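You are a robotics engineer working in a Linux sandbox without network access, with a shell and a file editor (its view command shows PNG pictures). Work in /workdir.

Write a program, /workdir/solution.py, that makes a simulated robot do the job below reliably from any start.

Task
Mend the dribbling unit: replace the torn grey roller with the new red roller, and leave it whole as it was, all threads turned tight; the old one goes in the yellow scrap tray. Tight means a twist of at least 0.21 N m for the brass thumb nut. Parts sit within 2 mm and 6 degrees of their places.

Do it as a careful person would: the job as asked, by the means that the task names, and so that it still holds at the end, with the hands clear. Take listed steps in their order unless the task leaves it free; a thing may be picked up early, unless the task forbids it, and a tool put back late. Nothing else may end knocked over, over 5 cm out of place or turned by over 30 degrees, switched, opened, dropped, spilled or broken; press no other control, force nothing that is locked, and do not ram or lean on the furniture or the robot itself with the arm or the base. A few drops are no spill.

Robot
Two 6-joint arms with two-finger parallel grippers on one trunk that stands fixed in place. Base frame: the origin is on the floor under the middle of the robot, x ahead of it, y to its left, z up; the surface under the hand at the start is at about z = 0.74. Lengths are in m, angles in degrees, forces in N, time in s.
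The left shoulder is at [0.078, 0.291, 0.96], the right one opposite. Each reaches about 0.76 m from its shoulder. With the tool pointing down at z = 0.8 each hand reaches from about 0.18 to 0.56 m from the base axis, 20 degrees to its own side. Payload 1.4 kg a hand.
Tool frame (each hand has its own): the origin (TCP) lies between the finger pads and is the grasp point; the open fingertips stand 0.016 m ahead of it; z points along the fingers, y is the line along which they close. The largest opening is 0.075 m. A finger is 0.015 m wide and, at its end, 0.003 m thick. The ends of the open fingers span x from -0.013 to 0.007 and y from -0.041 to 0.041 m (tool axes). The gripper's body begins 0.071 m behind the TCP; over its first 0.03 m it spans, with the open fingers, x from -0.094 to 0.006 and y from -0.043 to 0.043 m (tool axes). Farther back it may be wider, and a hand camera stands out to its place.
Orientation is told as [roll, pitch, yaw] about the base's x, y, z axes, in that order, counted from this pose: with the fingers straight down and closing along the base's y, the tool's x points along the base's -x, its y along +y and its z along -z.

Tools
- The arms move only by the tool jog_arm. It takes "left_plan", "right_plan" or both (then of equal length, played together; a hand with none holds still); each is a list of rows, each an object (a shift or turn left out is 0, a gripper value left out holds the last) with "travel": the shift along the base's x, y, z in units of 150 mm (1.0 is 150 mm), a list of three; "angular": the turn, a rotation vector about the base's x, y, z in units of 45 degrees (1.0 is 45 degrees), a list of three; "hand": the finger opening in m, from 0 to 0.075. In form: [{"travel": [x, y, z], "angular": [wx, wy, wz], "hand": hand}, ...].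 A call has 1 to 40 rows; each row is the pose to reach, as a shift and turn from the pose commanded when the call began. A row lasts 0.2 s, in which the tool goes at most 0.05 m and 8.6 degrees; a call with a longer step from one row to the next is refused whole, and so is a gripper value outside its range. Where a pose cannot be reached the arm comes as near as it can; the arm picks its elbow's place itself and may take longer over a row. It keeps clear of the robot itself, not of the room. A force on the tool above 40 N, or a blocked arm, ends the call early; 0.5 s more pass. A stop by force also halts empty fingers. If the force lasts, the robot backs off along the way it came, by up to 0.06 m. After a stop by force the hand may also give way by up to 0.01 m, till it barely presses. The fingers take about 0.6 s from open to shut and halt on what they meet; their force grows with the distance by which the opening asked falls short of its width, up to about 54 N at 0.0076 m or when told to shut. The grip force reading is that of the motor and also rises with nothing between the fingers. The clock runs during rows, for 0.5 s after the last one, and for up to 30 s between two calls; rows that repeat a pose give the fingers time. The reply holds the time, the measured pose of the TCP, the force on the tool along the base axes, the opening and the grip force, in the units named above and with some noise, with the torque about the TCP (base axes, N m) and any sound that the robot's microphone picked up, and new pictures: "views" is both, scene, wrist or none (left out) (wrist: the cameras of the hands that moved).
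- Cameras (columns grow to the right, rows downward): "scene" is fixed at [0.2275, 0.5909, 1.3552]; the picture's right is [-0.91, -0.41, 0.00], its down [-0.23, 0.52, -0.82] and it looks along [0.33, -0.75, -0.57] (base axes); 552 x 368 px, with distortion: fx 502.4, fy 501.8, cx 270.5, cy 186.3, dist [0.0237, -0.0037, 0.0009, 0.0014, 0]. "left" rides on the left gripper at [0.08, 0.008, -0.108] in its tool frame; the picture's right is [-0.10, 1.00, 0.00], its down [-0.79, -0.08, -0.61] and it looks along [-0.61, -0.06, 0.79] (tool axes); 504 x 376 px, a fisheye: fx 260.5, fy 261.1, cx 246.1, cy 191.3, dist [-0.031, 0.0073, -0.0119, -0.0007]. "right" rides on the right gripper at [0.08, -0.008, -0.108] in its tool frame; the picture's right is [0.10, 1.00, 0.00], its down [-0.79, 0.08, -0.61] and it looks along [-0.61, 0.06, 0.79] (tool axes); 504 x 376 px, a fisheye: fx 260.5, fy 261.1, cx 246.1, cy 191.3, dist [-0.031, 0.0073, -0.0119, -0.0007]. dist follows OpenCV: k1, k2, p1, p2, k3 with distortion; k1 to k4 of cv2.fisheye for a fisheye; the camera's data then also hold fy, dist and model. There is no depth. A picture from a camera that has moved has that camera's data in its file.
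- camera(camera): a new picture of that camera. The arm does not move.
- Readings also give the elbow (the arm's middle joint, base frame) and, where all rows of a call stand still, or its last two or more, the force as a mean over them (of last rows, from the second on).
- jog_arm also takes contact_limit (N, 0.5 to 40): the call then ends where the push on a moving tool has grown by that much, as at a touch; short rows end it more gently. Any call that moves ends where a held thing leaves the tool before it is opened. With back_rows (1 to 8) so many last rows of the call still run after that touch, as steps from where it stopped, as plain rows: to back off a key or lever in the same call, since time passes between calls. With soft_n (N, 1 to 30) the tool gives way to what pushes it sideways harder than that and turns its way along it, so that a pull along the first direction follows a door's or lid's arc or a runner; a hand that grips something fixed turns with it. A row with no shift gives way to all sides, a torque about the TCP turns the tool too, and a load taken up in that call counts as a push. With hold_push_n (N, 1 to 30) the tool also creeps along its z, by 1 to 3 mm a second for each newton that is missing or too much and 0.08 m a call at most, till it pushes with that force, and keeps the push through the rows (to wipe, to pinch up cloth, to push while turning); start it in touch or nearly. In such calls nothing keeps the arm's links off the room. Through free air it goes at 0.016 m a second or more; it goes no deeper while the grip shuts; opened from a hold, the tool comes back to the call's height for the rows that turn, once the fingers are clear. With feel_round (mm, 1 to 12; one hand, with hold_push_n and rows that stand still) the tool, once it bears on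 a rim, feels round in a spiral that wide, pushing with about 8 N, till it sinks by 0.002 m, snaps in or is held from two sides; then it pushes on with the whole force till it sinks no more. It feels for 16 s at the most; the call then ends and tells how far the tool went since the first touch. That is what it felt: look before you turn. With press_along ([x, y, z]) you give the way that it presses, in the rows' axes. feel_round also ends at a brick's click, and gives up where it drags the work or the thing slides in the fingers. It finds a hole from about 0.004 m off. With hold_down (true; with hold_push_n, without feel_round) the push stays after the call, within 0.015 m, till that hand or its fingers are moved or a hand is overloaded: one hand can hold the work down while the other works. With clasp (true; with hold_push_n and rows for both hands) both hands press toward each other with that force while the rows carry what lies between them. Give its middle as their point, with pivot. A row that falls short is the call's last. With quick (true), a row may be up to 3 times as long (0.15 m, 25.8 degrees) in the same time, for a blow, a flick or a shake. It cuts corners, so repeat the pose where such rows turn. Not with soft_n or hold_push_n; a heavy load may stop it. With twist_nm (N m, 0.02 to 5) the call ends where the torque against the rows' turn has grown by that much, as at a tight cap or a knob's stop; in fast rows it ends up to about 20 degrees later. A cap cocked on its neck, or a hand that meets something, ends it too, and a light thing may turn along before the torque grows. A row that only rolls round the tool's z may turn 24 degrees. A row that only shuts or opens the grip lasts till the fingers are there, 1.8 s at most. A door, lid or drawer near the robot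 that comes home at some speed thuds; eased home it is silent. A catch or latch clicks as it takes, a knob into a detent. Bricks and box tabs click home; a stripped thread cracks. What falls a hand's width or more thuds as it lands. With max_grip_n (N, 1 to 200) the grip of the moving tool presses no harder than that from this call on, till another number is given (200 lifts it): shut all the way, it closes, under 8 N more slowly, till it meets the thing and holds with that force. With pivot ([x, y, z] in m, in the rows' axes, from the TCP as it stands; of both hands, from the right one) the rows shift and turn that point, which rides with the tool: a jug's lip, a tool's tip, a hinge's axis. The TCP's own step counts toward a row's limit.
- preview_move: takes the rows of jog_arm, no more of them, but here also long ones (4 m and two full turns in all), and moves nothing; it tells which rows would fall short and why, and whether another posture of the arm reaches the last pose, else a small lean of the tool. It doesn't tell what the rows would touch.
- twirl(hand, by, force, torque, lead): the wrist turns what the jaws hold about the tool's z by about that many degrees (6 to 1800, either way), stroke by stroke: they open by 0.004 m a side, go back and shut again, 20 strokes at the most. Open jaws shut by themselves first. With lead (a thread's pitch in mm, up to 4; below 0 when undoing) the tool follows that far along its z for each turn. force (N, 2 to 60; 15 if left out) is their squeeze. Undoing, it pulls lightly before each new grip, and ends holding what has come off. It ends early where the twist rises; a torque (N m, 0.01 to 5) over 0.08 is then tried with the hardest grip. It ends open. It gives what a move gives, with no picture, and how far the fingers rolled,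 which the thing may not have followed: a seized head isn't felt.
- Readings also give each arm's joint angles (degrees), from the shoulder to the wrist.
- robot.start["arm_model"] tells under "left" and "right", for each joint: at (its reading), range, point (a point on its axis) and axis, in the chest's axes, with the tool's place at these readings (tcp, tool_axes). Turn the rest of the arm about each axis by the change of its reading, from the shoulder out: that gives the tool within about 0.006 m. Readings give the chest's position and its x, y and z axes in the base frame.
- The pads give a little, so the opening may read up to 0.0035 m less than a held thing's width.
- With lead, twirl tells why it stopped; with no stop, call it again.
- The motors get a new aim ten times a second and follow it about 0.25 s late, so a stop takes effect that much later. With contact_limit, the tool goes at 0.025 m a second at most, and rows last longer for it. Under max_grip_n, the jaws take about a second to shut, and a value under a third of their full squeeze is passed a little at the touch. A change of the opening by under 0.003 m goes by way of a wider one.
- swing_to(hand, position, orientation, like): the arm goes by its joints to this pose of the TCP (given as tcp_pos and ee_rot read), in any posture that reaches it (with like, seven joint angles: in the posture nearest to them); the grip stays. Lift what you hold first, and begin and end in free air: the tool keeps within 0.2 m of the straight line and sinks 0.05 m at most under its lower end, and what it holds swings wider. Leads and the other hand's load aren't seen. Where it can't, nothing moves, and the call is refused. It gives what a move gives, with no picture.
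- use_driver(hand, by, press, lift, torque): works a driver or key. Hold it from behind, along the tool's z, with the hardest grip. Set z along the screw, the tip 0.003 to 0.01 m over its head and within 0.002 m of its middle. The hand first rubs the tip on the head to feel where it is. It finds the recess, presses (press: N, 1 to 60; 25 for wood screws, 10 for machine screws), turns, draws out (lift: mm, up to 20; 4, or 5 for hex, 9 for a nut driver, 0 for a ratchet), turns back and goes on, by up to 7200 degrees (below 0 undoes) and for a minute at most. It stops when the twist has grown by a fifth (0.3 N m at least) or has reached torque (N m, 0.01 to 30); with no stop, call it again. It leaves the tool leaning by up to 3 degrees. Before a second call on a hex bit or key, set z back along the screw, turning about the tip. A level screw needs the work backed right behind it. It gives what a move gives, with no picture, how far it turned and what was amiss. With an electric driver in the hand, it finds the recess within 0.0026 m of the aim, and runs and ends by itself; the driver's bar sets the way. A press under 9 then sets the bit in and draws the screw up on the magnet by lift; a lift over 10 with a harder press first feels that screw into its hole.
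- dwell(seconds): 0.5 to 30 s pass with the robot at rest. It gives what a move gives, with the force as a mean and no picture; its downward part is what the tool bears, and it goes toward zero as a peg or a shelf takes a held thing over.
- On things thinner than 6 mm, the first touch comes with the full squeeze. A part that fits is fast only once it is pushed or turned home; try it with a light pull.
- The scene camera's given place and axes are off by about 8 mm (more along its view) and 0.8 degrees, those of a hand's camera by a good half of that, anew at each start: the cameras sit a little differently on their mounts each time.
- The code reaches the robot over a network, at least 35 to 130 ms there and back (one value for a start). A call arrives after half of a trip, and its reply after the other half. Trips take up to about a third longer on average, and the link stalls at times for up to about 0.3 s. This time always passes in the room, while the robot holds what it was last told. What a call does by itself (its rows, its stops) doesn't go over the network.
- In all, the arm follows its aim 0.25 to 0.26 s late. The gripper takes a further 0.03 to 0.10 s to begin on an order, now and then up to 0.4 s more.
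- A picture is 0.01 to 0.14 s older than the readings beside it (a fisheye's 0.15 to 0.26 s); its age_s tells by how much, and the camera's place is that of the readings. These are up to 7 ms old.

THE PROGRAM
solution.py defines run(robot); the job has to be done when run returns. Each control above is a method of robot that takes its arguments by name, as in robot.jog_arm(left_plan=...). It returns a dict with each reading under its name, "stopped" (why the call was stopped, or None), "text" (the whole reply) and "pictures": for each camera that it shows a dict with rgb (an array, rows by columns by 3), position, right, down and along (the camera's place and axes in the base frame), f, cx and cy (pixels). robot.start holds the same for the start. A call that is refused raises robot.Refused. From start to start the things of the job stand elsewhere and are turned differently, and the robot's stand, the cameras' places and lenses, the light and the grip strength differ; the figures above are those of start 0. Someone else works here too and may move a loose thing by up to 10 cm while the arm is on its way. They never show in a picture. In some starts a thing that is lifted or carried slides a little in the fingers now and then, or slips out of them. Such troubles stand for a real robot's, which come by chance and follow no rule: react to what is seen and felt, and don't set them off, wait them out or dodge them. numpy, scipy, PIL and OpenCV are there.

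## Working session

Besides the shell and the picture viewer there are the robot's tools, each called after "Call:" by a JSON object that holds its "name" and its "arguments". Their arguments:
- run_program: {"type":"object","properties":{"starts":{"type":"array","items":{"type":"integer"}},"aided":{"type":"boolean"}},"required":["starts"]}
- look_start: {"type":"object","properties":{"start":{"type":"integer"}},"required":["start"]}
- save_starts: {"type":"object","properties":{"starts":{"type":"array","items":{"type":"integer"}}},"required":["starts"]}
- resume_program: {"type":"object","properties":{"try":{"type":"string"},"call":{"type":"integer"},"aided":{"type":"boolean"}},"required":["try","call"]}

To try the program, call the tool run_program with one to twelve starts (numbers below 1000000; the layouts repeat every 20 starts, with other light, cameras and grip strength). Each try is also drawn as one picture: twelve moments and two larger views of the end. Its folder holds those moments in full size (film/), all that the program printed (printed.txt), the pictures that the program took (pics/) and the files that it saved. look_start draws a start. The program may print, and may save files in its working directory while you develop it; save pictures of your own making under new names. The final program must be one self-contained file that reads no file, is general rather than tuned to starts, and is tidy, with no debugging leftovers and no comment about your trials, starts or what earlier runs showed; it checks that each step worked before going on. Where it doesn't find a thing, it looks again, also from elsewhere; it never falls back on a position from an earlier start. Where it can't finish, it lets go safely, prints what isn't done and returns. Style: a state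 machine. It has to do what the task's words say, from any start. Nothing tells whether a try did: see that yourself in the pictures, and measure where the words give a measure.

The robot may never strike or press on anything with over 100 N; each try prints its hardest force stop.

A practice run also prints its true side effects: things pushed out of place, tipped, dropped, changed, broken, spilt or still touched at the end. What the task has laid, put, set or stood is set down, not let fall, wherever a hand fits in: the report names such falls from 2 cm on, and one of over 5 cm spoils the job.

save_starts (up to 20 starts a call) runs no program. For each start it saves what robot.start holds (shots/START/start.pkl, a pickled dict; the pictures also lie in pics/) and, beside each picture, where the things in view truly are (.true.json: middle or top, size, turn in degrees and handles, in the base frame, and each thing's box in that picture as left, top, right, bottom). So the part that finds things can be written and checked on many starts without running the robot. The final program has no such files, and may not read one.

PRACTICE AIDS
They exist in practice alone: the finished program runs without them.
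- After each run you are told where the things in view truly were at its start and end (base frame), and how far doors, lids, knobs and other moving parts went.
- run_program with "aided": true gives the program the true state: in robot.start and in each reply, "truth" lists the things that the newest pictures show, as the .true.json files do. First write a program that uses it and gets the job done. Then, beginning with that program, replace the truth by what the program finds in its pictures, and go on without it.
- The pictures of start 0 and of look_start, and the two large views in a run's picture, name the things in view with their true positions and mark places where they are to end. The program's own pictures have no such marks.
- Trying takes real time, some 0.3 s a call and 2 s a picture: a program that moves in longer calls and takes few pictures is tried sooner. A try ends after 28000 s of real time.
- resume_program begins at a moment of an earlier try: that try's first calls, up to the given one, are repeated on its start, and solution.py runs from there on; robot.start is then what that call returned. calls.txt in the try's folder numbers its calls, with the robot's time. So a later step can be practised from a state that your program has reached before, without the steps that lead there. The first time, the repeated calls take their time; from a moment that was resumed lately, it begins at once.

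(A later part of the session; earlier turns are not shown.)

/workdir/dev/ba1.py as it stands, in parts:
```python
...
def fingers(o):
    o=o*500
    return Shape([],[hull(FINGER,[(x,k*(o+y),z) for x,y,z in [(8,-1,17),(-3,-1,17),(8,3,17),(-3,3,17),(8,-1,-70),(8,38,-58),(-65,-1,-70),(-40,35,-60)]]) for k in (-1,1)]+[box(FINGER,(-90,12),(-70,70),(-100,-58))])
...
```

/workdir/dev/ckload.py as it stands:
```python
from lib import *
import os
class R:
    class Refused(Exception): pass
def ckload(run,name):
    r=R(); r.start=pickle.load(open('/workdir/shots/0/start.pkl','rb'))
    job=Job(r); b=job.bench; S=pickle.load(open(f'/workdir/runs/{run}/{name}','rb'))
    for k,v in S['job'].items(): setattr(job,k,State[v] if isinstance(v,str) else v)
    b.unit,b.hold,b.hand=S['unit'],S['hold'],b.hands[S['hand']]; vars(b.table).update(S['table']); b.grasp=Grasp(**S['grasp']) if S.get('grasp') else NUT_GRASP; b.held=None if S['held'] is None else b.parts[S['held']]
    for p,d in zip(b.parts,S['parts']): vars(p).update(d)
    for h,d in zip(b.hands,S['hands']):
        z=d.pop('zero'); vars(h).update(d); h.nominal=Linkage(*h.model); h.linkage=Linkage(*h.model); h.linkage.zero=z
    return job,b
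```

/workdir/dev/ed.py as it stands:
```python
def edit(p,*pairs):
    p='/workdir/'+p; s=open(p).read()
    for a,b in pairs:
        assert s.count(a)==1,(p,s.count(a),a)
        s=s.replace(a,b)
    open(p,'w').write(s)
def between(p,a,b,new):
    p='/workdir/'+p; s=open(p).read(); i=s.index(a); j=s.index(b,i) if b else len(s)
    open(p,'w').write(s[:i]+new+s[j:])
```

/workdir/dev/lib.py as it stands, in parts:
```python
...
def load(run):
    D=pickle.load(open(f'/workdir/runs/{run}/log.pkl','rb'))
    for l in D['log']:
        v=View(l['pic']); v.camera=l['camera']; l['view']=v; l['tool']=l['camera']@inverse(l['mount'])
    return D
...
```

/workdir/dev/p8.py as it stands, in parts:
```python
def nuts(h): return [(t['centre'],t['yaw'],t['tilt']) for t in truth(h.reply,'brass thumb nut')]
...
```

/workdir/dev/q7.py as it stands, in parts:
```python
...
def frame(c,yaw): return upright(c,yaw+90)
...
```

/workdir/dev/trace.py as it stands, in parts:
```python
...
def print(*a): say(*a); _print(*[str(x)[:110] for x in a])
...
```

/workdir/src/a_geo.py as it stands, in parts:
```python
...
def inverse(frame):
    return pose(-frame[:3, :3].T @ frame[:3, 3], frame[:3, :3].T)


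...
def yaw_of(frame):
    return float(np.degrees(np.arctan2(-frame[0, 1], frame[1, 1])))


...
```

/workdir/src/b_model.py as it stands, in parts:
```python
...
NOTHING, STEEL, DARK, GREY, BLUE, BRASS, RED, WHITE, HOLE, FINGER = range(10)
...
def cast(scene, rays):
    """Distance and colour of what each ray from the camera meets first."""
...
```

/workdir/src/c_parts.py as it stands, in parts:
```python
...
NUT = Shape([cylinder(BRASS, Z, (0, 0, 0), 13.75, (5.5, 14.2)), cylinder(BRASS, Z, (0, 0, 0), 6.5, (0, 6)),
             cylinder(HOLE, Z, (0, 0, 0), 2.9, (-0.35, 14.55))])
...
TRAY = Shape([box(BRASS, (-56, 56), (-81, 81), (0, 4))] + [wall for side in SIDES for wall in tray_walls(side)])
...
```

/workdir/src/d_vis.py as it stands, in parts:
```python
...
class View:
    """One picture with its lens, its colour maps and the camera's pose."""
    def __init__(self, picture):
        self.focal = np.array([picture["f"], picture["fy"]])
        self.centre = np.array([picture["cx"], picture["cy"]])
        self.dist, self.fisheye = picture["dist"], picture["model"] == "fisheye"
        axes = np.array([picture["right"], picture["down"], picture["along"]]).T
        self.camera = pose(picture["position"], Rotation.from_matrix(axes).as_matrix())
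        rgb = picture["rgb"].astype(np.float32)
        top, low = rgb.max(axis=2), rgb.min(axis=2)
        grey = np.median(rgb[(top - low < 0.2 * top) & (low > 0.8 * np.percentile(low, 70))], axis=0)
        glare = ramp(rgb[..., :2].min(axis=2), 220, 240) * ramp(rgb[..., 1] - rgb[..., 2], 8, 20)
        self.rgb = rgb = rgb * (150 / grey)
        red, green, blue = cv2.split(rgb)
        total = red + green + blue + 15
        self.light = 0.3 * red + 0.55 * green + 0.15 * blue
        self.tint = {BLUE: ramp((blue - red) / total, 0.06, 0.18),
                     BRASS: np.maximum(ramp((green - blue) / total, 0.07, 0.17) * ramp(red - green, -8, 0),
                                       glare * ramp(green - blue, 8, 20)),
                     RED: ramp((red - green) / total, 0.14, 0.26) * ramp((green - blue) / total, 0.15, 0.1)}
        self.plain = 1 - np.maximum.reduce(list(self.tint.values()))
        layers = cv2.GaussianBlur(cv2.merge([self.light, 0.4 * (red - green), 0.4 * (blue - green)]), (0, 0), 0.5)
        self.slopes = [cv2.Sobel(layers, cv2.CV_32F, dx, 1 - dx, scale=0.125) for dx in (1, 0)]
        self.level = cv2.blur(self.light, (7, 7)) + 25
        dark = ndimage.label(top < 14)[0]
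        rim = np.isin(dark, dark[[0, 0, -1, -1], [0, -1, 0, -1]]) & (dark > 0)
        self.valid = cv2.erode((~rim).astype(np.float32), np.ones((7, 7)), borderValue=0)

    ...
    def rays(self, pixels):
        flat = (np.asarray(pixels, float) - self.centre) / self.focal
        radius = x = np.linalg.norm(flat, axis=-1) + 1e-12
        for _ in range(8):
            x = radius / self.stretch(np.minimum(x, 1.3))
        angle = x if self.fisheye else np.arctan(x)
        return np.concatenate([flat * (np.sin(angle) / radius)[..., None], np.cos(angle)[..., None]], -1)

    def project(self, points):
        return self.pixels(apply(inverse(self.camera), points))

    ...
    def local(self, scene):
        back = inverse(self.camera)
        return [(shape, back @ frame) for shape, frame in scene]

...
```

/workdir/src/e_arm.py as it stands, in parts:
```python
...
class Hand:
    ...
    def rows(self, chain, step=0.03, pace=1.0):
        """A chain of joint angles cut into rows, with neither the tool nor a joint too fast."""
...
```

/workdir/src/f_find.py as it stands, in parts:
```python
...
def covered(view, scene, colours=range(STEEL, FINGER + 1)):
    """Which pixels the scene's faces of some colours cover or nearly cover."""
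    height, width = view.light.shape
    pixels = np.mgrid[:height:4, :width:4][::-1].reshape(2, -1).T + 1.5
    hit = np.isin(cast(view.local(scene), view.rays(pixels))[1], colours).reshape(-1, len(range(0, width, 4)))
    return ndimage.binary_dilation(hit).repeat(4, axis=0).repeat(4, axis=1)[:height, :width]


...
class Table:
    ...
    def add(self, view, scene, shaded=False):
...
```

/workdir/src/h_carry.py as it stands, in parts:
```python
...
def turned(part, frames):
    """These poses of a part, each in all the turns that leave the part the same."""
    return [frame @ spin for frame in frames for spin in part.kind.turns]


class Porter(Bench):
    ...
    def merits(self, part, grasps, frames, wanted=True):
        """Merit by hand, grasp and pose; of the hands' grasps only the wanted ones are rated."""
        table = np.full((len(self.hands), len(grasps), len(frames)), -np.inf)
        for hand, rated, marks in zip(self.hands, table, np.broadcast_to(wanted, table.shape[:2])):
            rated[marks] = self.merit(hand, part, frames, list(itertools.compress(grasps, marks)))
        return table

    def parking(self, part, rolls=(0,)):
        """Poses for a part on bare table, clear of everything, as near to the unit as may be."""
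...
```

```bash
cd /workdir; f=runs/043_start516/trace.txt; grep -E "====>|Trying|examine|lift|choose|release|Not done|identify" $f | awk -F'|' '$1>90' | cut -c1-130 | head -130
```

```text
 105|   lift brass thumb nut w28 s0.0  6s
 105|   choose (389 -12 740.3 y-0 t0) 0s
 105|   choose (389 -12 740.3 y-0 t0) 0s
 107| Trying to take the thumb nuts off: stopped in row 11 (right hand): the held thing left the tool; the commanded pose is now t
 107| ==========> RECOVER 351s
 117|   identify 0.00 (389 -10 740.1 y0 t0)
 117|   examine False [388.7 -10.2 740.4] (389 -10 793.5 y0 t0)  15s
 132|   identify 0.66 (306 -67 754.6 y20 t2)
 132|   examine True [308.5 -64.6 740.0] (306 -67 754.6 y-126 t2)  20s
 132| ==========> REMOVE_NUT 413s
 209|   lift brass thumb nut w28 s0.0  7s
 209|   choose (389 108 740.3 y-0 t0) 0s
 209|   choose (389 108 740.3 y-0 t0) 0s
 221|   release  |  |  |  7s
 221| ==========> REMOVE_BRIDGE 738s
 232|   lift blue clamp bridge w51 s0.0  9s
 232|   choose (374 3 740.0 y30 t0) 0s
 244|   release  |  |  |  6s
 244| ==========> SCRAP_OLD 795s
 256|   lift torn grey roller w25 s0.0  6s
 256|   choose (507 -198 759.0 y-1 t0) 0s
 268|   release  |  |  |  5s
 268| ==========> FIT_NEW 852s
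 280|   lift new red roller w25 s0.0  6s
 280|   choose (480 48 778.0 y1 t17) 0s
 299|   release  |  |  |  9s
 299| ==========> FIT_BRIDGE 919s
 302| Trying to put the bridge back: the blue clamp bridge is no longer where it was seen
 302| ==========> RECOVER 927s
 312|   identify 0.76 (338 57 739.8 y31 t1)
 312|   examine True [337.3 54.5 740.0] (338 57 739.8 y31 t1)  26s
 312| ==========> FIT_BRIDGE 960s
 323|   lift blue clamp bridge w51 s0.0  6s
 323|   choose (511 48 786.0 y1 t0) 0s
 342|   release  |  |  |  7s
 342| ==========> FIT_NUT 1042s
 345| Trying to screw the thumb nuts on tight: the brass thumb nut is no longer where it was seen
 345| ==========> RECOVER 1066s
 355|   identify 0.59 (307 -68 756.1 y54 t2)
 355|   examine True [306.2 -67.4 754.6] (307 -68 756.1 y90 t2)  22s
 355| ==========> FIT_NUT 1095s
 359| Trying to screw the thumb nuts on tight: the brass thumb nut is no longer where it was seen
 359| ==========> RECOVER 1123s
 369|   identify 0.55 (306 -69 756.1 y-150 t2)
 369|   examine True [306.7 -68.4 754.7] (306 -69 756.1 y88 t2)  19s
 369| ==========> FIT_NUT 1150s
 381|   lift brass thumb nut w28 s0.0  7s
 381|   choose None 0s
 381|   choose None 0s
 381|   choose None 0s
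 381|   choose (389 -12 756.0 y-30 t100) 0s
 381|   choose (389 -12 756.0 y-30 t100) 0s
 393|   release  |  |  |  8s
 393| ==========> FIT_NUT 1240s
 404|   lift brass thumb nut w28 s0.0  8s
 404|   choose None 0s
 404|   choose None 0s
 404|   choose None 0s
 404|   choose (389 -12 756.0 y-30 t100) 0s
 404|   choose (389 -12 756.0 y-30 t100) 0s
 416|   release  |  |  |  7s
 416| ==========> FIT_NUT 1364s
 427|   lift brass thumb nut w28 s0.0  7s
 427|   choose None 0s
 427|   choose None 0s
 427|   choose None 0s
 427|   choose (389 -12 753.8 y-30 t90) 0s
 427|   choose (389 -12 753.8 y-30 t90) 0s
 439|   release  |  |  |  7s
 439| ==========> FIT_NUT 1488s
 450|   lift brass thumb nut w28 s0.0  8s
 450|   choose None 0s
 450|   choose None 0s
 450|   choose None 0s
 450|   choose (389 -12 753.8 y-30 t90) 1s
 450|   choose (389 -12 753.8 y-30 t90) 1s
 462|   release  |  |  |  7s
 462| ==========> FIT_NUT 1623s
 473|   lift brass thumb nut w28 s0.0  9s
 473|   choose None 0s
 473|   choose None 0s
 473|   choose None 0s
 473|   choose (389 -12 756.0 y150 t100) 0s
 473|   choose (389 -12 756.0 y150 t100) 0s
 485|   release  |  |  |  6s
 485| ==========> FIT_NUT 1750s
 496|   lift brass thumb nut w28 s0.0  5s
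 496|   choose None 0s
 496|   choose None 0s
 496|   choose None 0s
 496|   choose (389 -12 753.8 y-30 t90) 0s
 496|   choose (389 -12 753.8 y-30 t90) 0s
 508|   release  |  |  |  5s
 508| ==========> FIT_NUT 1861s
 519|   lift brass thumb nut w28 s0.0  7s
 519|   choose None 0s
 519|   choose None 0s
 519|   choose None 0s
 519|   choose (389 -12 756.0 y150 t100) 0s
 519|   choose (389 -12 756.0 y150 t100) 0s
 531|   release  |  |  |  6s
 531| ==========> FIT_NUT 1984s
 542|   lift brass thumb nut w28 s0.0  5s
 542|   choose None 0s
 542|   choose None 0s
 542|   choose None 0s
 542|   choose (389 -12 753.8 y-30 t90) 0s
 542|   choose (389 -12 753.8 y-30 t90) 0s
 554|   release  |  |  |  7s
 554| ==========> FIT_NUT 2108s
 565|   lift brass thumb nut w28 s0.0  6s
 565|   choose None 0s
 565|   choose None 0s
 565|   choose None 0s
 565|   choose (389 -12 753.8 y-30 t90) 0s
 565|   choose (389 -12 753.8 y-30 t90) 0s
 577|   release  |  |  |  5s
 577| ==========> FIT_NUT 2227s
 588|   lift brass thumb nut w28 s0.0  7s
 588|   choose None 0s
 588|   choose None 0s
 588|   choose None 0s
 588|   choose (389 -12 753.8 y150 t90) 0s
 588|   choose (389 -12 753.8 y150 t90) 0s
 600|   release  |  |  |  7s
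 600| ==========> FIT_NUT 2368s
 611|   lift brass thumb nut w28 s0.0  7s
 611|   choose None 0s
 611|   choose None 0s
 611|   choose None 0s
```

```bash
cd /workdir; f=runs/043_start516/trace.txt; awk -F'|' '($1>=342 && $1<=347)|| ($1>=355 && $1<=360) || ($1>=369 && $1<=416)' $f | grep -v "learn" | awk '!/ (355|369)\| +refit/' | sed 's/\(merits .\{60\}\).*/\1/' | cut -c1-150
```

```text
 342|     refit c4 0.66 m0.67 (512 49 786.0 y0 t1) [0.6 0.5 0.0 0.0 0.7 -0.2]
 342|   release  |  |  |  7s
 342| ==========> FIT_NUT 1042s
 342|   merits [-inf, -inf] 0s
 342|   merits [16.0, 16.0] 0s
 342|   merits [13.0, 13.0] 3s
 342|   merits [-inf, -inf] 0s
 342|   merits [-inf, -inf] 0s
 342|   merits [-inf, -inf] 0s
 342|   merits [16.0, 16.0] 5s
 343|   travel l (310 -62 801.4 y54 t28) lag [-1.0 -0.5 -0.8] o43.1 F[-3.1 1.7 1.3] Tz-0.01 11s
 345|     refit c5 0.00 m0.21 (306 -69 755.3 y54 t178) [-0.3 -1.6 0.8 -0.1 0.1 0.0]
 345| Trying to screw the thumb nuts on tight: the brass thumb nut is no longer where it was seen
 345| ==========> RECOVER 1066s
 355|   identify 0.59 (307 -68 756.1 y54 t2)
 355|   examine True [306.2 -67.4 754.6] (307 -68 756.1 y90 t2)  22s
 355| ==========> FIT_NUT 1095s
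 355|   merits [-inf, -inf] 0s
 355|   merits [16.0, 16.0] 0s
 355|   merits [16.0, 16.0] 2s
 355|   merits [-inf, -inf] 0s
 355|   merits [-inf, -inf] 0s
 355|   merits [-inf, -inf] 0s
 355|   merits [16.0, 16.0] 4s
 356|    ! jog_arm ["left hand out of reach, approached as far as the arm can: row 10 (row 10: the arm would meet the robot's body; short by 0.007 m a
 357|   travel l (304 -73 807.6 y-154 t30) lag [0.7 -1.5 1.6] o43.9 F[-0.8 4.8 1.3] Tz0.00 17s
 359|     refit c5 0.00 m0.23 (307 -68 758.0 y-150 t178) [0.1 0.6 2.0 0.2 0.0 -0.1]
 359| Trying to screw the thumb nuts on tight: the brass thumb nut is no longer where it was seen
 359| ==========> RECOVER 1123s
 369|   identify 0.55 (306 -69 756.1 y-150 t2)
 369|   examine True [306.7 -68.4 754.7] (306 -69 756.1 y88 t2)  19s
 369| ==========> FIT_NUT 1150s
 369|   merits [-inf, -inf] 0s
 369|   merits [16.0, 16.0] 0s
 369|   merits [16.0, 16.0] 2s
 369|   merits [-inf, -inf] 0s
 369|   merits [-inf, -inf] 0s
 369|   merits [-inf, -inf] 0s
 369|   merits [16.0, 16.0] 4s
 370|   travel l (239 361 969.7 y-0 t5) lag [-1.4 0.9 -0.3] o74.8 F[-0.1 0.4 -0.7] Tz0.00 17s
 371|   travel r (312 -76 803.8 y-62 t28) lag [2.8 -0.4 0.1] o43.6 F[-1.8 -1.1 0.1] Tz-0.03 5s
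 373|     refit c5 0.68 m0.78 (308 -68 756.0 y-62 t178) [2.5 1.4 -0.1 0.2 -0.0 -0.0]
 374|   creep r (309 -74 774.6 y-61 t28) lag [-0.4 -0.7 -1.8] o43.6 F[-2.0 -1.4 1.3] Tz0.03 3s
 376|     refit c5 0.77 m0.83 (309 -68 755.6 y-62 t178) [0.0 -0.0 -0.4 0.1 -0.1 0.0]
 377|   creep r (315 -72 759.8 y-61 t28) lag [2.6 0.7 -0.3] o43.6 F[-1.6 -0.1 1.6] Tz0.03 2s
 381|     refit c5 0.69 m0.74 (308 -68 785.2 y-61 t178) [3.6 0.9 -0.5 0.3 0.1 -0.0]
 381|   lift brass thumb nut w28 s0.0  7s
 381|   choose None 0s
 381|   choose None 0s
 381|   choose None 0s
 381|   choose (389 -12 756.0 y-30 t100) 0s
 381|   choose (389 -12 756.0 y-30 t100) 0s
 382|   travel r (386 -7 796.3 y-29 t50) lag [-0.3 2.9 -1.6] o26.9 F[-0.9 -3.0 1.9] Tz-0.02 9s
 384|     refit c5 0.60 m0.66 (390 -10 787.7 y-30 t100) [1.4 -0.5 -0.2 0.1 0.2 0.0]
 385|   creep r (384 -13 774.0 y-30 t50) lag [-1.3 -0.2 -0.7] o26.9 F[-0.6 -0.1 1.3] Tz0.02 4s
 387|     refit c5 0.60 m0.65 (388 -14 767.4 y-30 t100) [0.5 -0.3 -0.2 -0.3 -0.5 -0.1]
 388|   press r (385 -13 762.1 y-30 t51) lag [0.3 -1.7 -13.4] o26.9 F[-0.9 0.9 4.7] Tz0.01 5s
 389|   lower [3.8 -0.4] 7s
 393|     refit c5 0.55 m0.61 (388 -14 754.1 y-29 t97) [-2.2 1.2 -1.5 -0.8 -1.8 0.9]
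 393|   release  |  |  |  8s
 393| ==========> FIT_NUT 1240s
 393|   merits [-inf, -inf] 0s
 393|   merits [16.0, 16.0] 0s
 393|   merits [16.0, 16.0] 1s
 393|   merits [-inf, -inf] 0s
 393|   merits [-inf, -inf] 0s
 393|   merits [-inf, -inf] 0s
 393|   merits [16.0, 16.0] 40s
 394|   travel r (395 -18 810.5 y-29 t13) lag [0.7 -0.0 1.7] o44.2 F[-0.3 1.2 0.9] Tz-0.01 26s
 396|     refit c5 0.57 m0.62 (388 -15 753.9 y-29 t96) [0.3 -0.4 -0.2 -0.3 -0.5 -0.0]
 397|   creep r (393 -19 780.0 y-29 t14) lag [-2.1 -1.0 -0.9] o44.2 F[-0.9 -1.6 1.1] Tz0.07 2s
 399|     refit c5 0.56 m0.61 (388 -14 753.5 y-29 t95) [-0.1 0.3 -0.3 -0.4 -0.7 0.0]
 400|   creep r (395 -17 764.4 y-29 t15) lag [-0.8 0.3 0.0] o44.2 F[-2.5 -1.2 1.4] Tz0.07 2s
 404|     refit c5 0.66 m0.73 (388 -14 784.8 y-29 t94) [1.1 1.2 -0.1 -0.9 -1.6 0.1]
 404|   lift brass thumb nut w28 s0.0  8s
 404|   choose None 0s
 404|   choose None 0s
 404|   choose None 0s
 404|   choose (389 -12 756.0 y-30 t100) 0s
 404|   choose (389 -12 756.0 y-30 t100) 0s
 405|   travel r (397 -17 801.1 y-30 t9) lag [-0.6 -0.3 0.5] o26.7 F[-3.5 -2.2 0.1] Tz-0.02 6s
 407|     refit c5 0.65 m0.71 (389 -11 793.0 y-30 t100) [0.0 0.0 -0.0 -0.2 -0.4 0.1]
 408|   creep r (398 -17 774.1 y-30 t8) lag [0.0 -0.8 -1.0] o26.7 F[0.6 -0.4 0.7] Tz0.01 4s
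 410|     refit c5 0.55 m0.60 (389 -12 762.9 y-30 t100) [-0.3 0.1 0.4 0.3 0.5 0.2]
 411|   press r (396 -17 765.0 y-30 t9) lag [-0.8 -1.4 -8.3] o26.7 F[-4.4 -3.5 5.2] Tz-0.05 5s
 412|   lower [0.9 0.1] 6s
 416|     refit c5 0.58 m0.64 (388 -11 754.1 y-30 t95) [-0.5 1.1 -2.0 -2.4 -4.2 0.0]
 416|   release  |  |  |  7s
 416| ==========> FIT_NUT 1364s
 416|   merits [-inf, -inf] 0s
 416|   merits [16.0, 16.0] 0s
 416|   merits [16.0, 16.0] 0s
 416|   merits [-inf, -inf] 0s
 416|   merits [-inf, -inf] 0s
 416|   merits [-inf, -inf] 0s
 416|   merits [16.0, 16.0] 45s
```

```bash
cd /workdir; export OMP_NUM_THREADS=1 OPENBLAS_NUM_THREADS=1; cat > /tmp/u6.py <<'E'
import sys; sys.path.insert(0,'/workdir/dev')
from ckload import *
D=pickle.load(open('/workdir/runs/043_start516/log.pkl','rb')); rows=[]
for l in D['log']:
    if l['call'] in (345,359,373):
        v=View(l['pic']); t=(v.tint[BRASS]*255).astype(np.uint8); rgb=l['pic']['rgb'].astype(np.float32)
        top, low = rgb.max(axis=2), rgb.min(axis=2); m=(top - low < 0.2 * top) & (low > 0.8 * np.percentile(low, 70)); print(np.median(rgb[m],axis=0),m.mean())
        v.camera=l['camera']; c=v.project(l['frames'][0][:3,3]).astype(int); print(c,l['pic']['rgb'][c[1]-12,c[0]],v.rgb[c[1]-12,c[0]])
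        rows.append(np.vstack([l['pic']['rgb'][:,:,::-1],cv2.merge([t,t,t])[60:260]]))
cv2.imwrite('/workdir/v/a.png',np.hstack(rows))
E
python3 /tmp/u6.py
```

```text
[153. 142. 148.] 0.5365322104018913
[249 161] [227 220 201] [222.55 232.39 203.72]
[163. 151. 157.] 0.5532231509625126
[246 166] [233 226 213] [214.42 224.5  203.5 ]
[152. 155. 171.] 0.5497931442080378
[235 164] [237 251 225] [233.88 242.9  197.37]
```

View /workdir/v/a.png

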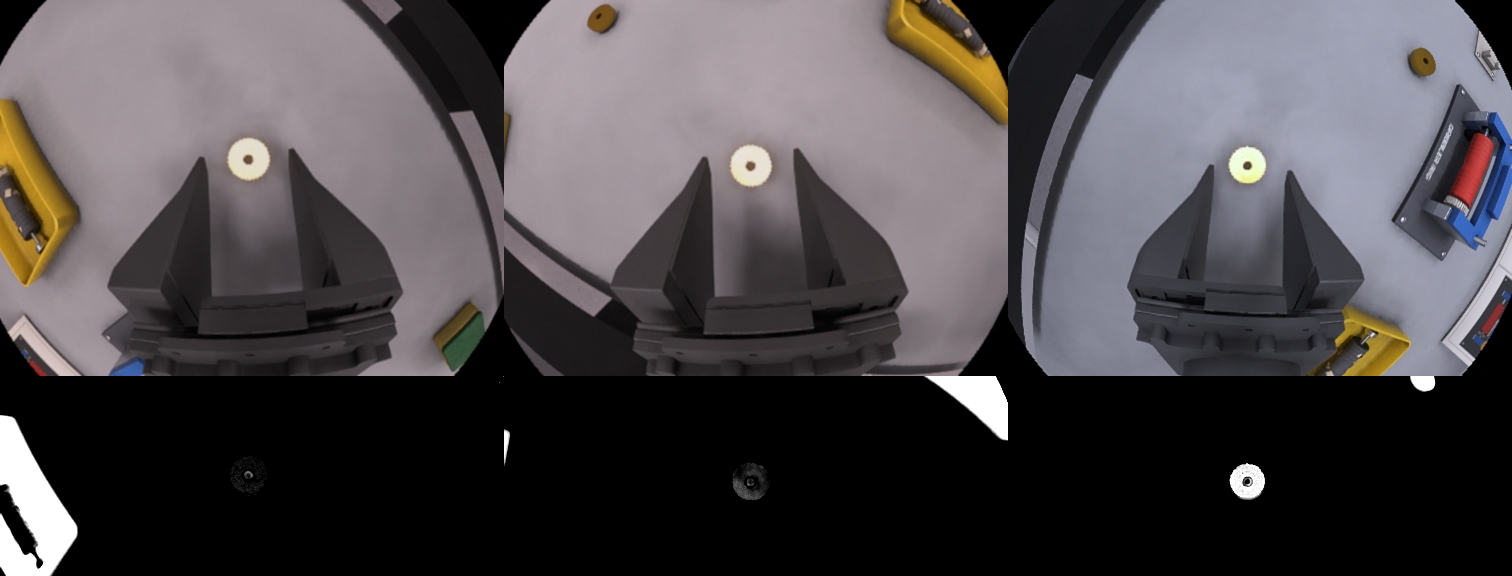

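```bash
cd /workdir; export OMP_NUM_THREADS=1 OPENBLAS_NUM_THREADS=1; cat > /tmp/g1.py <<'E'
import sys; sys.path.insert(0,'/workdir/dev')
from ckload import *
out=[]
for f in sorted(glob.glob('/workdir/runs/%s_*/log.pkl'%sys.argv[1])):
    D=pickle.load(open(f,'rb')); s=f.split('start')[1][:3]
    for l in D['log'][2:]:
        if l['unit'] is None: continue
        raw=l['pic']['rgb'].astype(np.float32); bright=raw[...,:2].min(axis=2)>185
        if bright.sum()<30: continue
        v=View(l['pic']); v.camera=l['camera']; tool=l['camera']@inverse(l['mount'])
        fr=[(tool@l['hold'] if l['held']==i else l['frames'][i]) for i in range(6)]
        if any(x is None for x in fr) or any(l['lost']): continue
        scene=[(NUT,fr[0]),(NUT,fr[1]),(fingers(l['opening']),tool)]
        px=np.argwhere(bright)[:,::-1]; px=px[np.random.default_rng(0).permutation(len(px))[:3000]]
        col=cast(v.local(scene),v.rays(px))[1]; near=covered(v,scene+[(TRAY,fr[5])],(BRASS,))[px[:,1],px[:,0]]
        w=bright.sum()/len(px)
        for name,m in (('nut',col==BRASS),('other',~near)):
            if m.sum(): out.append((s,l['call'],l['hand'],name,w,raw[px[m,1],px[m,0]].astype(np.uint8),v.rgb[px[m,1],px[m,0]].astype(np.float16)))
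pickle.dump(out,open('/tmp/glare%s.pkl'%sys.argv[1],'wb'))
E
(timeout 570 python3 /tmp/g1.py 042 > /tmp/c1.txt 2>&1 &  timeout 570 python3 /tmp/g1.py 043 > /tmp/c2.txt 2>&1; wait); cat /tmp/c1.txt /tmp/c2.txt
cat > /tmp/g2.py <<'E'
import pickle,numpy as np
D=pickle.load(open('/tmp/glare042.pkl','rb'))+pickle.load(open('/tmp/glare043.pkl','rb'))
def ramp(v,a,b): return np.clip((v-a)/(b-a),0,1)
def base(n): r,g,b=n.T; return ramp((g-b)/(r+g+b+15),.07,.17)*ramp(r-g,-8,0)
def rule(raw,n,lo,rb,nb,ng=(0,1)): return np.maximum(base(n),ramp(raw[:,:2].min(1),*lo)*ramp(raw[:,1]-raw[:,2],*rb)*ramp(n[:,1]-n[:,2],*nb)*ramp(n[:,1],*ng))
R={'now':((220,240),(8,20),(8,20)),'a':((200,215),(5,12),(8,20)),'b':((195,210),(4,10),(12,20),(195,215)),'c':((195,210),(2,8),(10,18),(195,215)),'d':((205,220),(5,12),(10,18))}
for k,p in R.items():
    miss=[];fp=[]
    for s,c,h,name,w,raw,n in D:
        t=rule(raw.astype(float),n.astype(float),*p)>0.5
        (miss if name=='nut' else fp).append((int(w*(~t if name=='nut' else t).sum()),s,c))
    miss.sort(reverse=True); fp.sort(reverse=True)
    print(k,'miss>300:',sum(m[0]>300 for m in miss),miss[:7],'\n   fp>100:',sum(m[0]>100 for m in fp),fp[:5])
seen=set()
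for s,c,h,name,w,raw,n in sorted(D,key=lambda d:-d[4]*len(d[5])):
    if name=='nut' and (s,h) not in seen and np.mean(base(n.astype(float))<0.5)*w*len(raw)>300:
        seen.add((s,h)); print(s,c,h[0],int(w*len(raw)),np.median(raw,0),np.median(n,0).round())
E
python3 /tmp/g2.py
```

```text
now miss>300: 5 [(1130, '516', 359), (1105, '516', 345), (715, '519', 322), (544, '519', 319), (521, '519', 327), (247, '508', 376), (160, '621', 250)] 
   fp>100: 16 [(786, '518', 124), (509, '518', 121), (402, '519', 316), (259, '513', 38), (246, '513', 111)]
a miss>300: 3 [(715, '519', 322), (544, '519', 319), (521, '519', 327), (143, '519', 194), (137, '621', 253), (129, '516', 359), (128, '621', 250)] 
   fp>100: 51 [(873, '518', 124), (859, '513', 197), (634, '518', 121), (629, '513', 200), (537, '519', 371)]
b miss>300: 3 [(715, '519', 322), (544, '519', 319), (521, '519', 327), (276, '509', 241), (271, '509', 233), (185, '513', 241), (173, '513', 35)] 
   fp>100: 19 [(742, '518', 124), (441, '518', 121), (388, '519', 316), (259, '513', 38), (245, '513', 117)]
c miss>300: 3 [(715, '519', 322), (544, '519', 319), (521, '519', 327), (276, '509', 241), (271, '509', 233), (185, '513', 241), (173, '513', 35)] 
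   fp>100: 30 [(742, '518', 124), (441, '518', 121), (414, '519', 374), (388, '519', 316), (370, '503', 640)]
d miss>300: 3 [(715, '519', 322), (544, '519', 319), (521, '519', 327), (143, '519', 194), (137, '621', 253), (129, '513', 241), (128, '621', 250)] 
   fp>100: 43 [(851, '518', 124), (655, '513', 197), (634, '518', 121), (619, '513', 200), (553, '519', 371)]
516 376 r 1310 [252. 254. 177.] [236. 234. 147.]
516 359 l 1130 [232. 225. 211.] [214. 224. 202.]
508 376 l 1115 [237. 232. 198.] [260. 256. 206.]
519 322 l 715 [195. 188. 194.] [184. 184. 185.]
```

```bash
cd /workdir; export OMP_NUM_THREADS=1 OPENBLAS_NUM_THREADS=1; python3 - <<'E'
src=open('/tmp/g2.py').read().split("R={")[0]; exec(src)
for s,c,h,name,w,raw,n in D:
    if (s,c) in (('509',241),('513',241),('518',124),('513',197),('519',371),('503',640),('513',38)):
        t=rule(raw.astype(float),n.astype(float),(200,215),(5,12),(8,20))>0.5
        if t.sum()>20: print(s,c,h[0],name,int(w*t.sum()),np.percentile(raw[t],[20,80],axis=0).tolist(),np.percentile(n[t].astype(float),[20,80],axis=0).round().tolist())
R={'b':((195,210),(4,10),(12,20),(195,215)),'e':((205,220),(5,12),(12,20)),'f':((210,225),(5,12),(12,20)),'g':((212,228),(5,14),(10,20))}
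for k,p in R.items():
    miss=[];fp=[]
    for s,c,h,name,w,raw,n in D:
        t=rule(raw.astype(float),n.astype(float),*p)>0.5
        (miss if name=='nut' else fp).append((int(w*(~t if name=='nut' else t).sum()),s,c))
    miss.sort(reverse=True); fp.sort(reverse=True)
    print(k,'miss>300:',sum(m[0]>300 for m in miss),miss[3:8],'\n   fp>100:',sum(m[0]>100 for m in fp),fp[:5])
E
```

```text
509 241 r nut 698 [[254.0, 204.4, 86.8], [255.0, 255.0, 152.6]] [[182.0, 156.0, 64.0], [183.0, 194.0, 112.0]]
513 197 l other 859 [[241.0, 218.0, 201.0], [243.0, 221.0, 205.0]] [[203.0, 198.0, 183.0], [205.0, 201.0, 186.0]]
513 241 r nut 1110 [[254.0, 193.0, 78.0], [255.0, 222.0, 118.0]] [[179.0, 149.0, 61.0], [180.0, 172.0, 92.0]]
518 124 l other 873 [[224.0, 193.0, 79.8], [238.0, 205.2, 128.2]] [[180.0, 164.0, 67.0], [191.0, 175.0, 107.0]]
519 371 l other 537 [[251.8, 236.8, 225.8], [255.0, 243.0, 232.0]] [[203.0, 198.0, 183.0], [206.0, 204.0, 188.0]]
b miss>300: 3 [(276, '509', 241), (271, '509', 233), (185, '513', 241), (173, '513', 35), (160, '621', 250)] 
   fp>100: 19 [(742, '518', 124), (441, '518', 121), (388, '519', 316), (259, '513', 38), (245, '513', 117)]
e miss>300: 3 [(151, '516', 359), (143, '519', 194), (137, '621', 253), (129, '513', 241), (128, '621', 250)] 
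   fp>100: 31 [(830, '518', 124), (578, '518', 121), (402, '519', 316), (367, '513', 38), (298, '513', 117)]
f miss>300: 3 [(196, '516', 359), (160, '621', 250), (145, '516', 345), (143, '519', 194), (137, '621', 253)] 
   fp>100: 27 [(819, '518', 124), (565, '518', 121), (402, '519', 316), (298, '513', 117), (280, '513', 38)]
g miss>300: 5 [(394, '516', 345), (331, '516', 359), (160, '621', 250), (143, '519', 194), (137, '621', 253)] 
   fp>100: 23 [(841, '518', 124), (578, '518', 121), (402, '519', 316), (316, '513', 117), (279, '513', 111)]
```

```bash
cd /workdir; export OMP_NUM_THREADS=1 OPENBLAS_NUM_THREADS=1; python3 - <<'E'
import sys; sys.path.insert(0,'/workdir/dev')
from ed import *
edit('src/d_vis.py',('220, 240) * ramp(rgb[..., 1] - rgb[..., 2], 8, 20)','205, 220) * ramp(rgb[..., 1] - rgb[..., 2], 5, 12)'),('glare * ramp(green - blue, 8, 20)','glare * ramp(green - blue, 12, 20)'))
E
cat > /tmp/n1.py <<'E'
import sys; sys.path.insert(0,'/workdir/dev')
from ckload import *
import time
job,b=ckload('043_start516','ck_393_FIT_NUT.pkl'); nut=b.nuts[0]
print(nut.frame.round(3))
G=nut.kind.rescues
def lean(g): a=g.tool[:3,2]; return round(np.degrees(np.arctan2(a[0],-a[2])))%360
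print(len(G))
src=turned(nut,[nut.frame]); t=time.time(); start=b.merits(nut,G,src); print(time.time()-t)
for h in range(2):
    ok={}
    for g,row in zip(G,start[h]):
        for k in np.flatnonzero(np.isfinite(row)):
            T=src[k]@g.tool; ok.setdefault((lean(g),round(g.width*1000)),[]).append((round(row[k]),round(yaw_of(T))))
    print(h,{k:max(v) for k,v in sorted(ok.items())})
for rolls in nut.kind.stands[:3]:
    places=turned(nut,b.parking(nut,rolls)); m=b.merits(nut,G[::6],places).max(axis=2)
    print(rolls,len(places),[sorted({lean(g) for g,v in zip(G[::6],m[h]) if np.isfinite(v)}) for h in range(2)])
E
python3 /tmp/n1.py
```

```text
[[ 0.1  -0.48  0.87  0.39]
 [-0.06 -0.87 -0.48 -0.01]
 [ 0.99 -0.   -0.11  0.75]
 [ 0.    0.    0.    1.  ]]
462
0.6596677303314209
0 {(100, 28): (15, -29), (110, 28): (16, -29), (120, 28): (16, -29), (130, 28): (16, -29), (140, 28): (16, -29)}
1 {(80, 28): (-2, -29), (90, 28): (11, -29), (100, 28): (15, -29), (110, 28): (16, -29), (120, 28): (16, -29), (130, 28): (16, -29), (140, 28): (16, -29), (230, 28): (13, 151), (240, 28): (16, 151), (250, 28): (16, 151), (260, 28): (13, 151), (270, 28): (9, 151), (280, 28): (4, 151)}
(0,) 60 [[0, 10, 20, 30, 40, 50, 330, 340, 350], [0, 10, 20, 30, 40, 50, 330, 340, 350]]
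(-10, 10) 864 [[0, 10, 20, 30, 40, 50, 60, 320, 330, 340, 350], [0, 10, 20, 30, 40, 50, 60, 320, 330, 340, 350]]
(-20, 20) 864 [[0, 10, 20, 30, 40, 50, 60, 70, 310, 320, 330, 340, 350], [0, 10, 20, 30, 40, 50, 60, 70, 310, 320, 330, 340, 350]]
```

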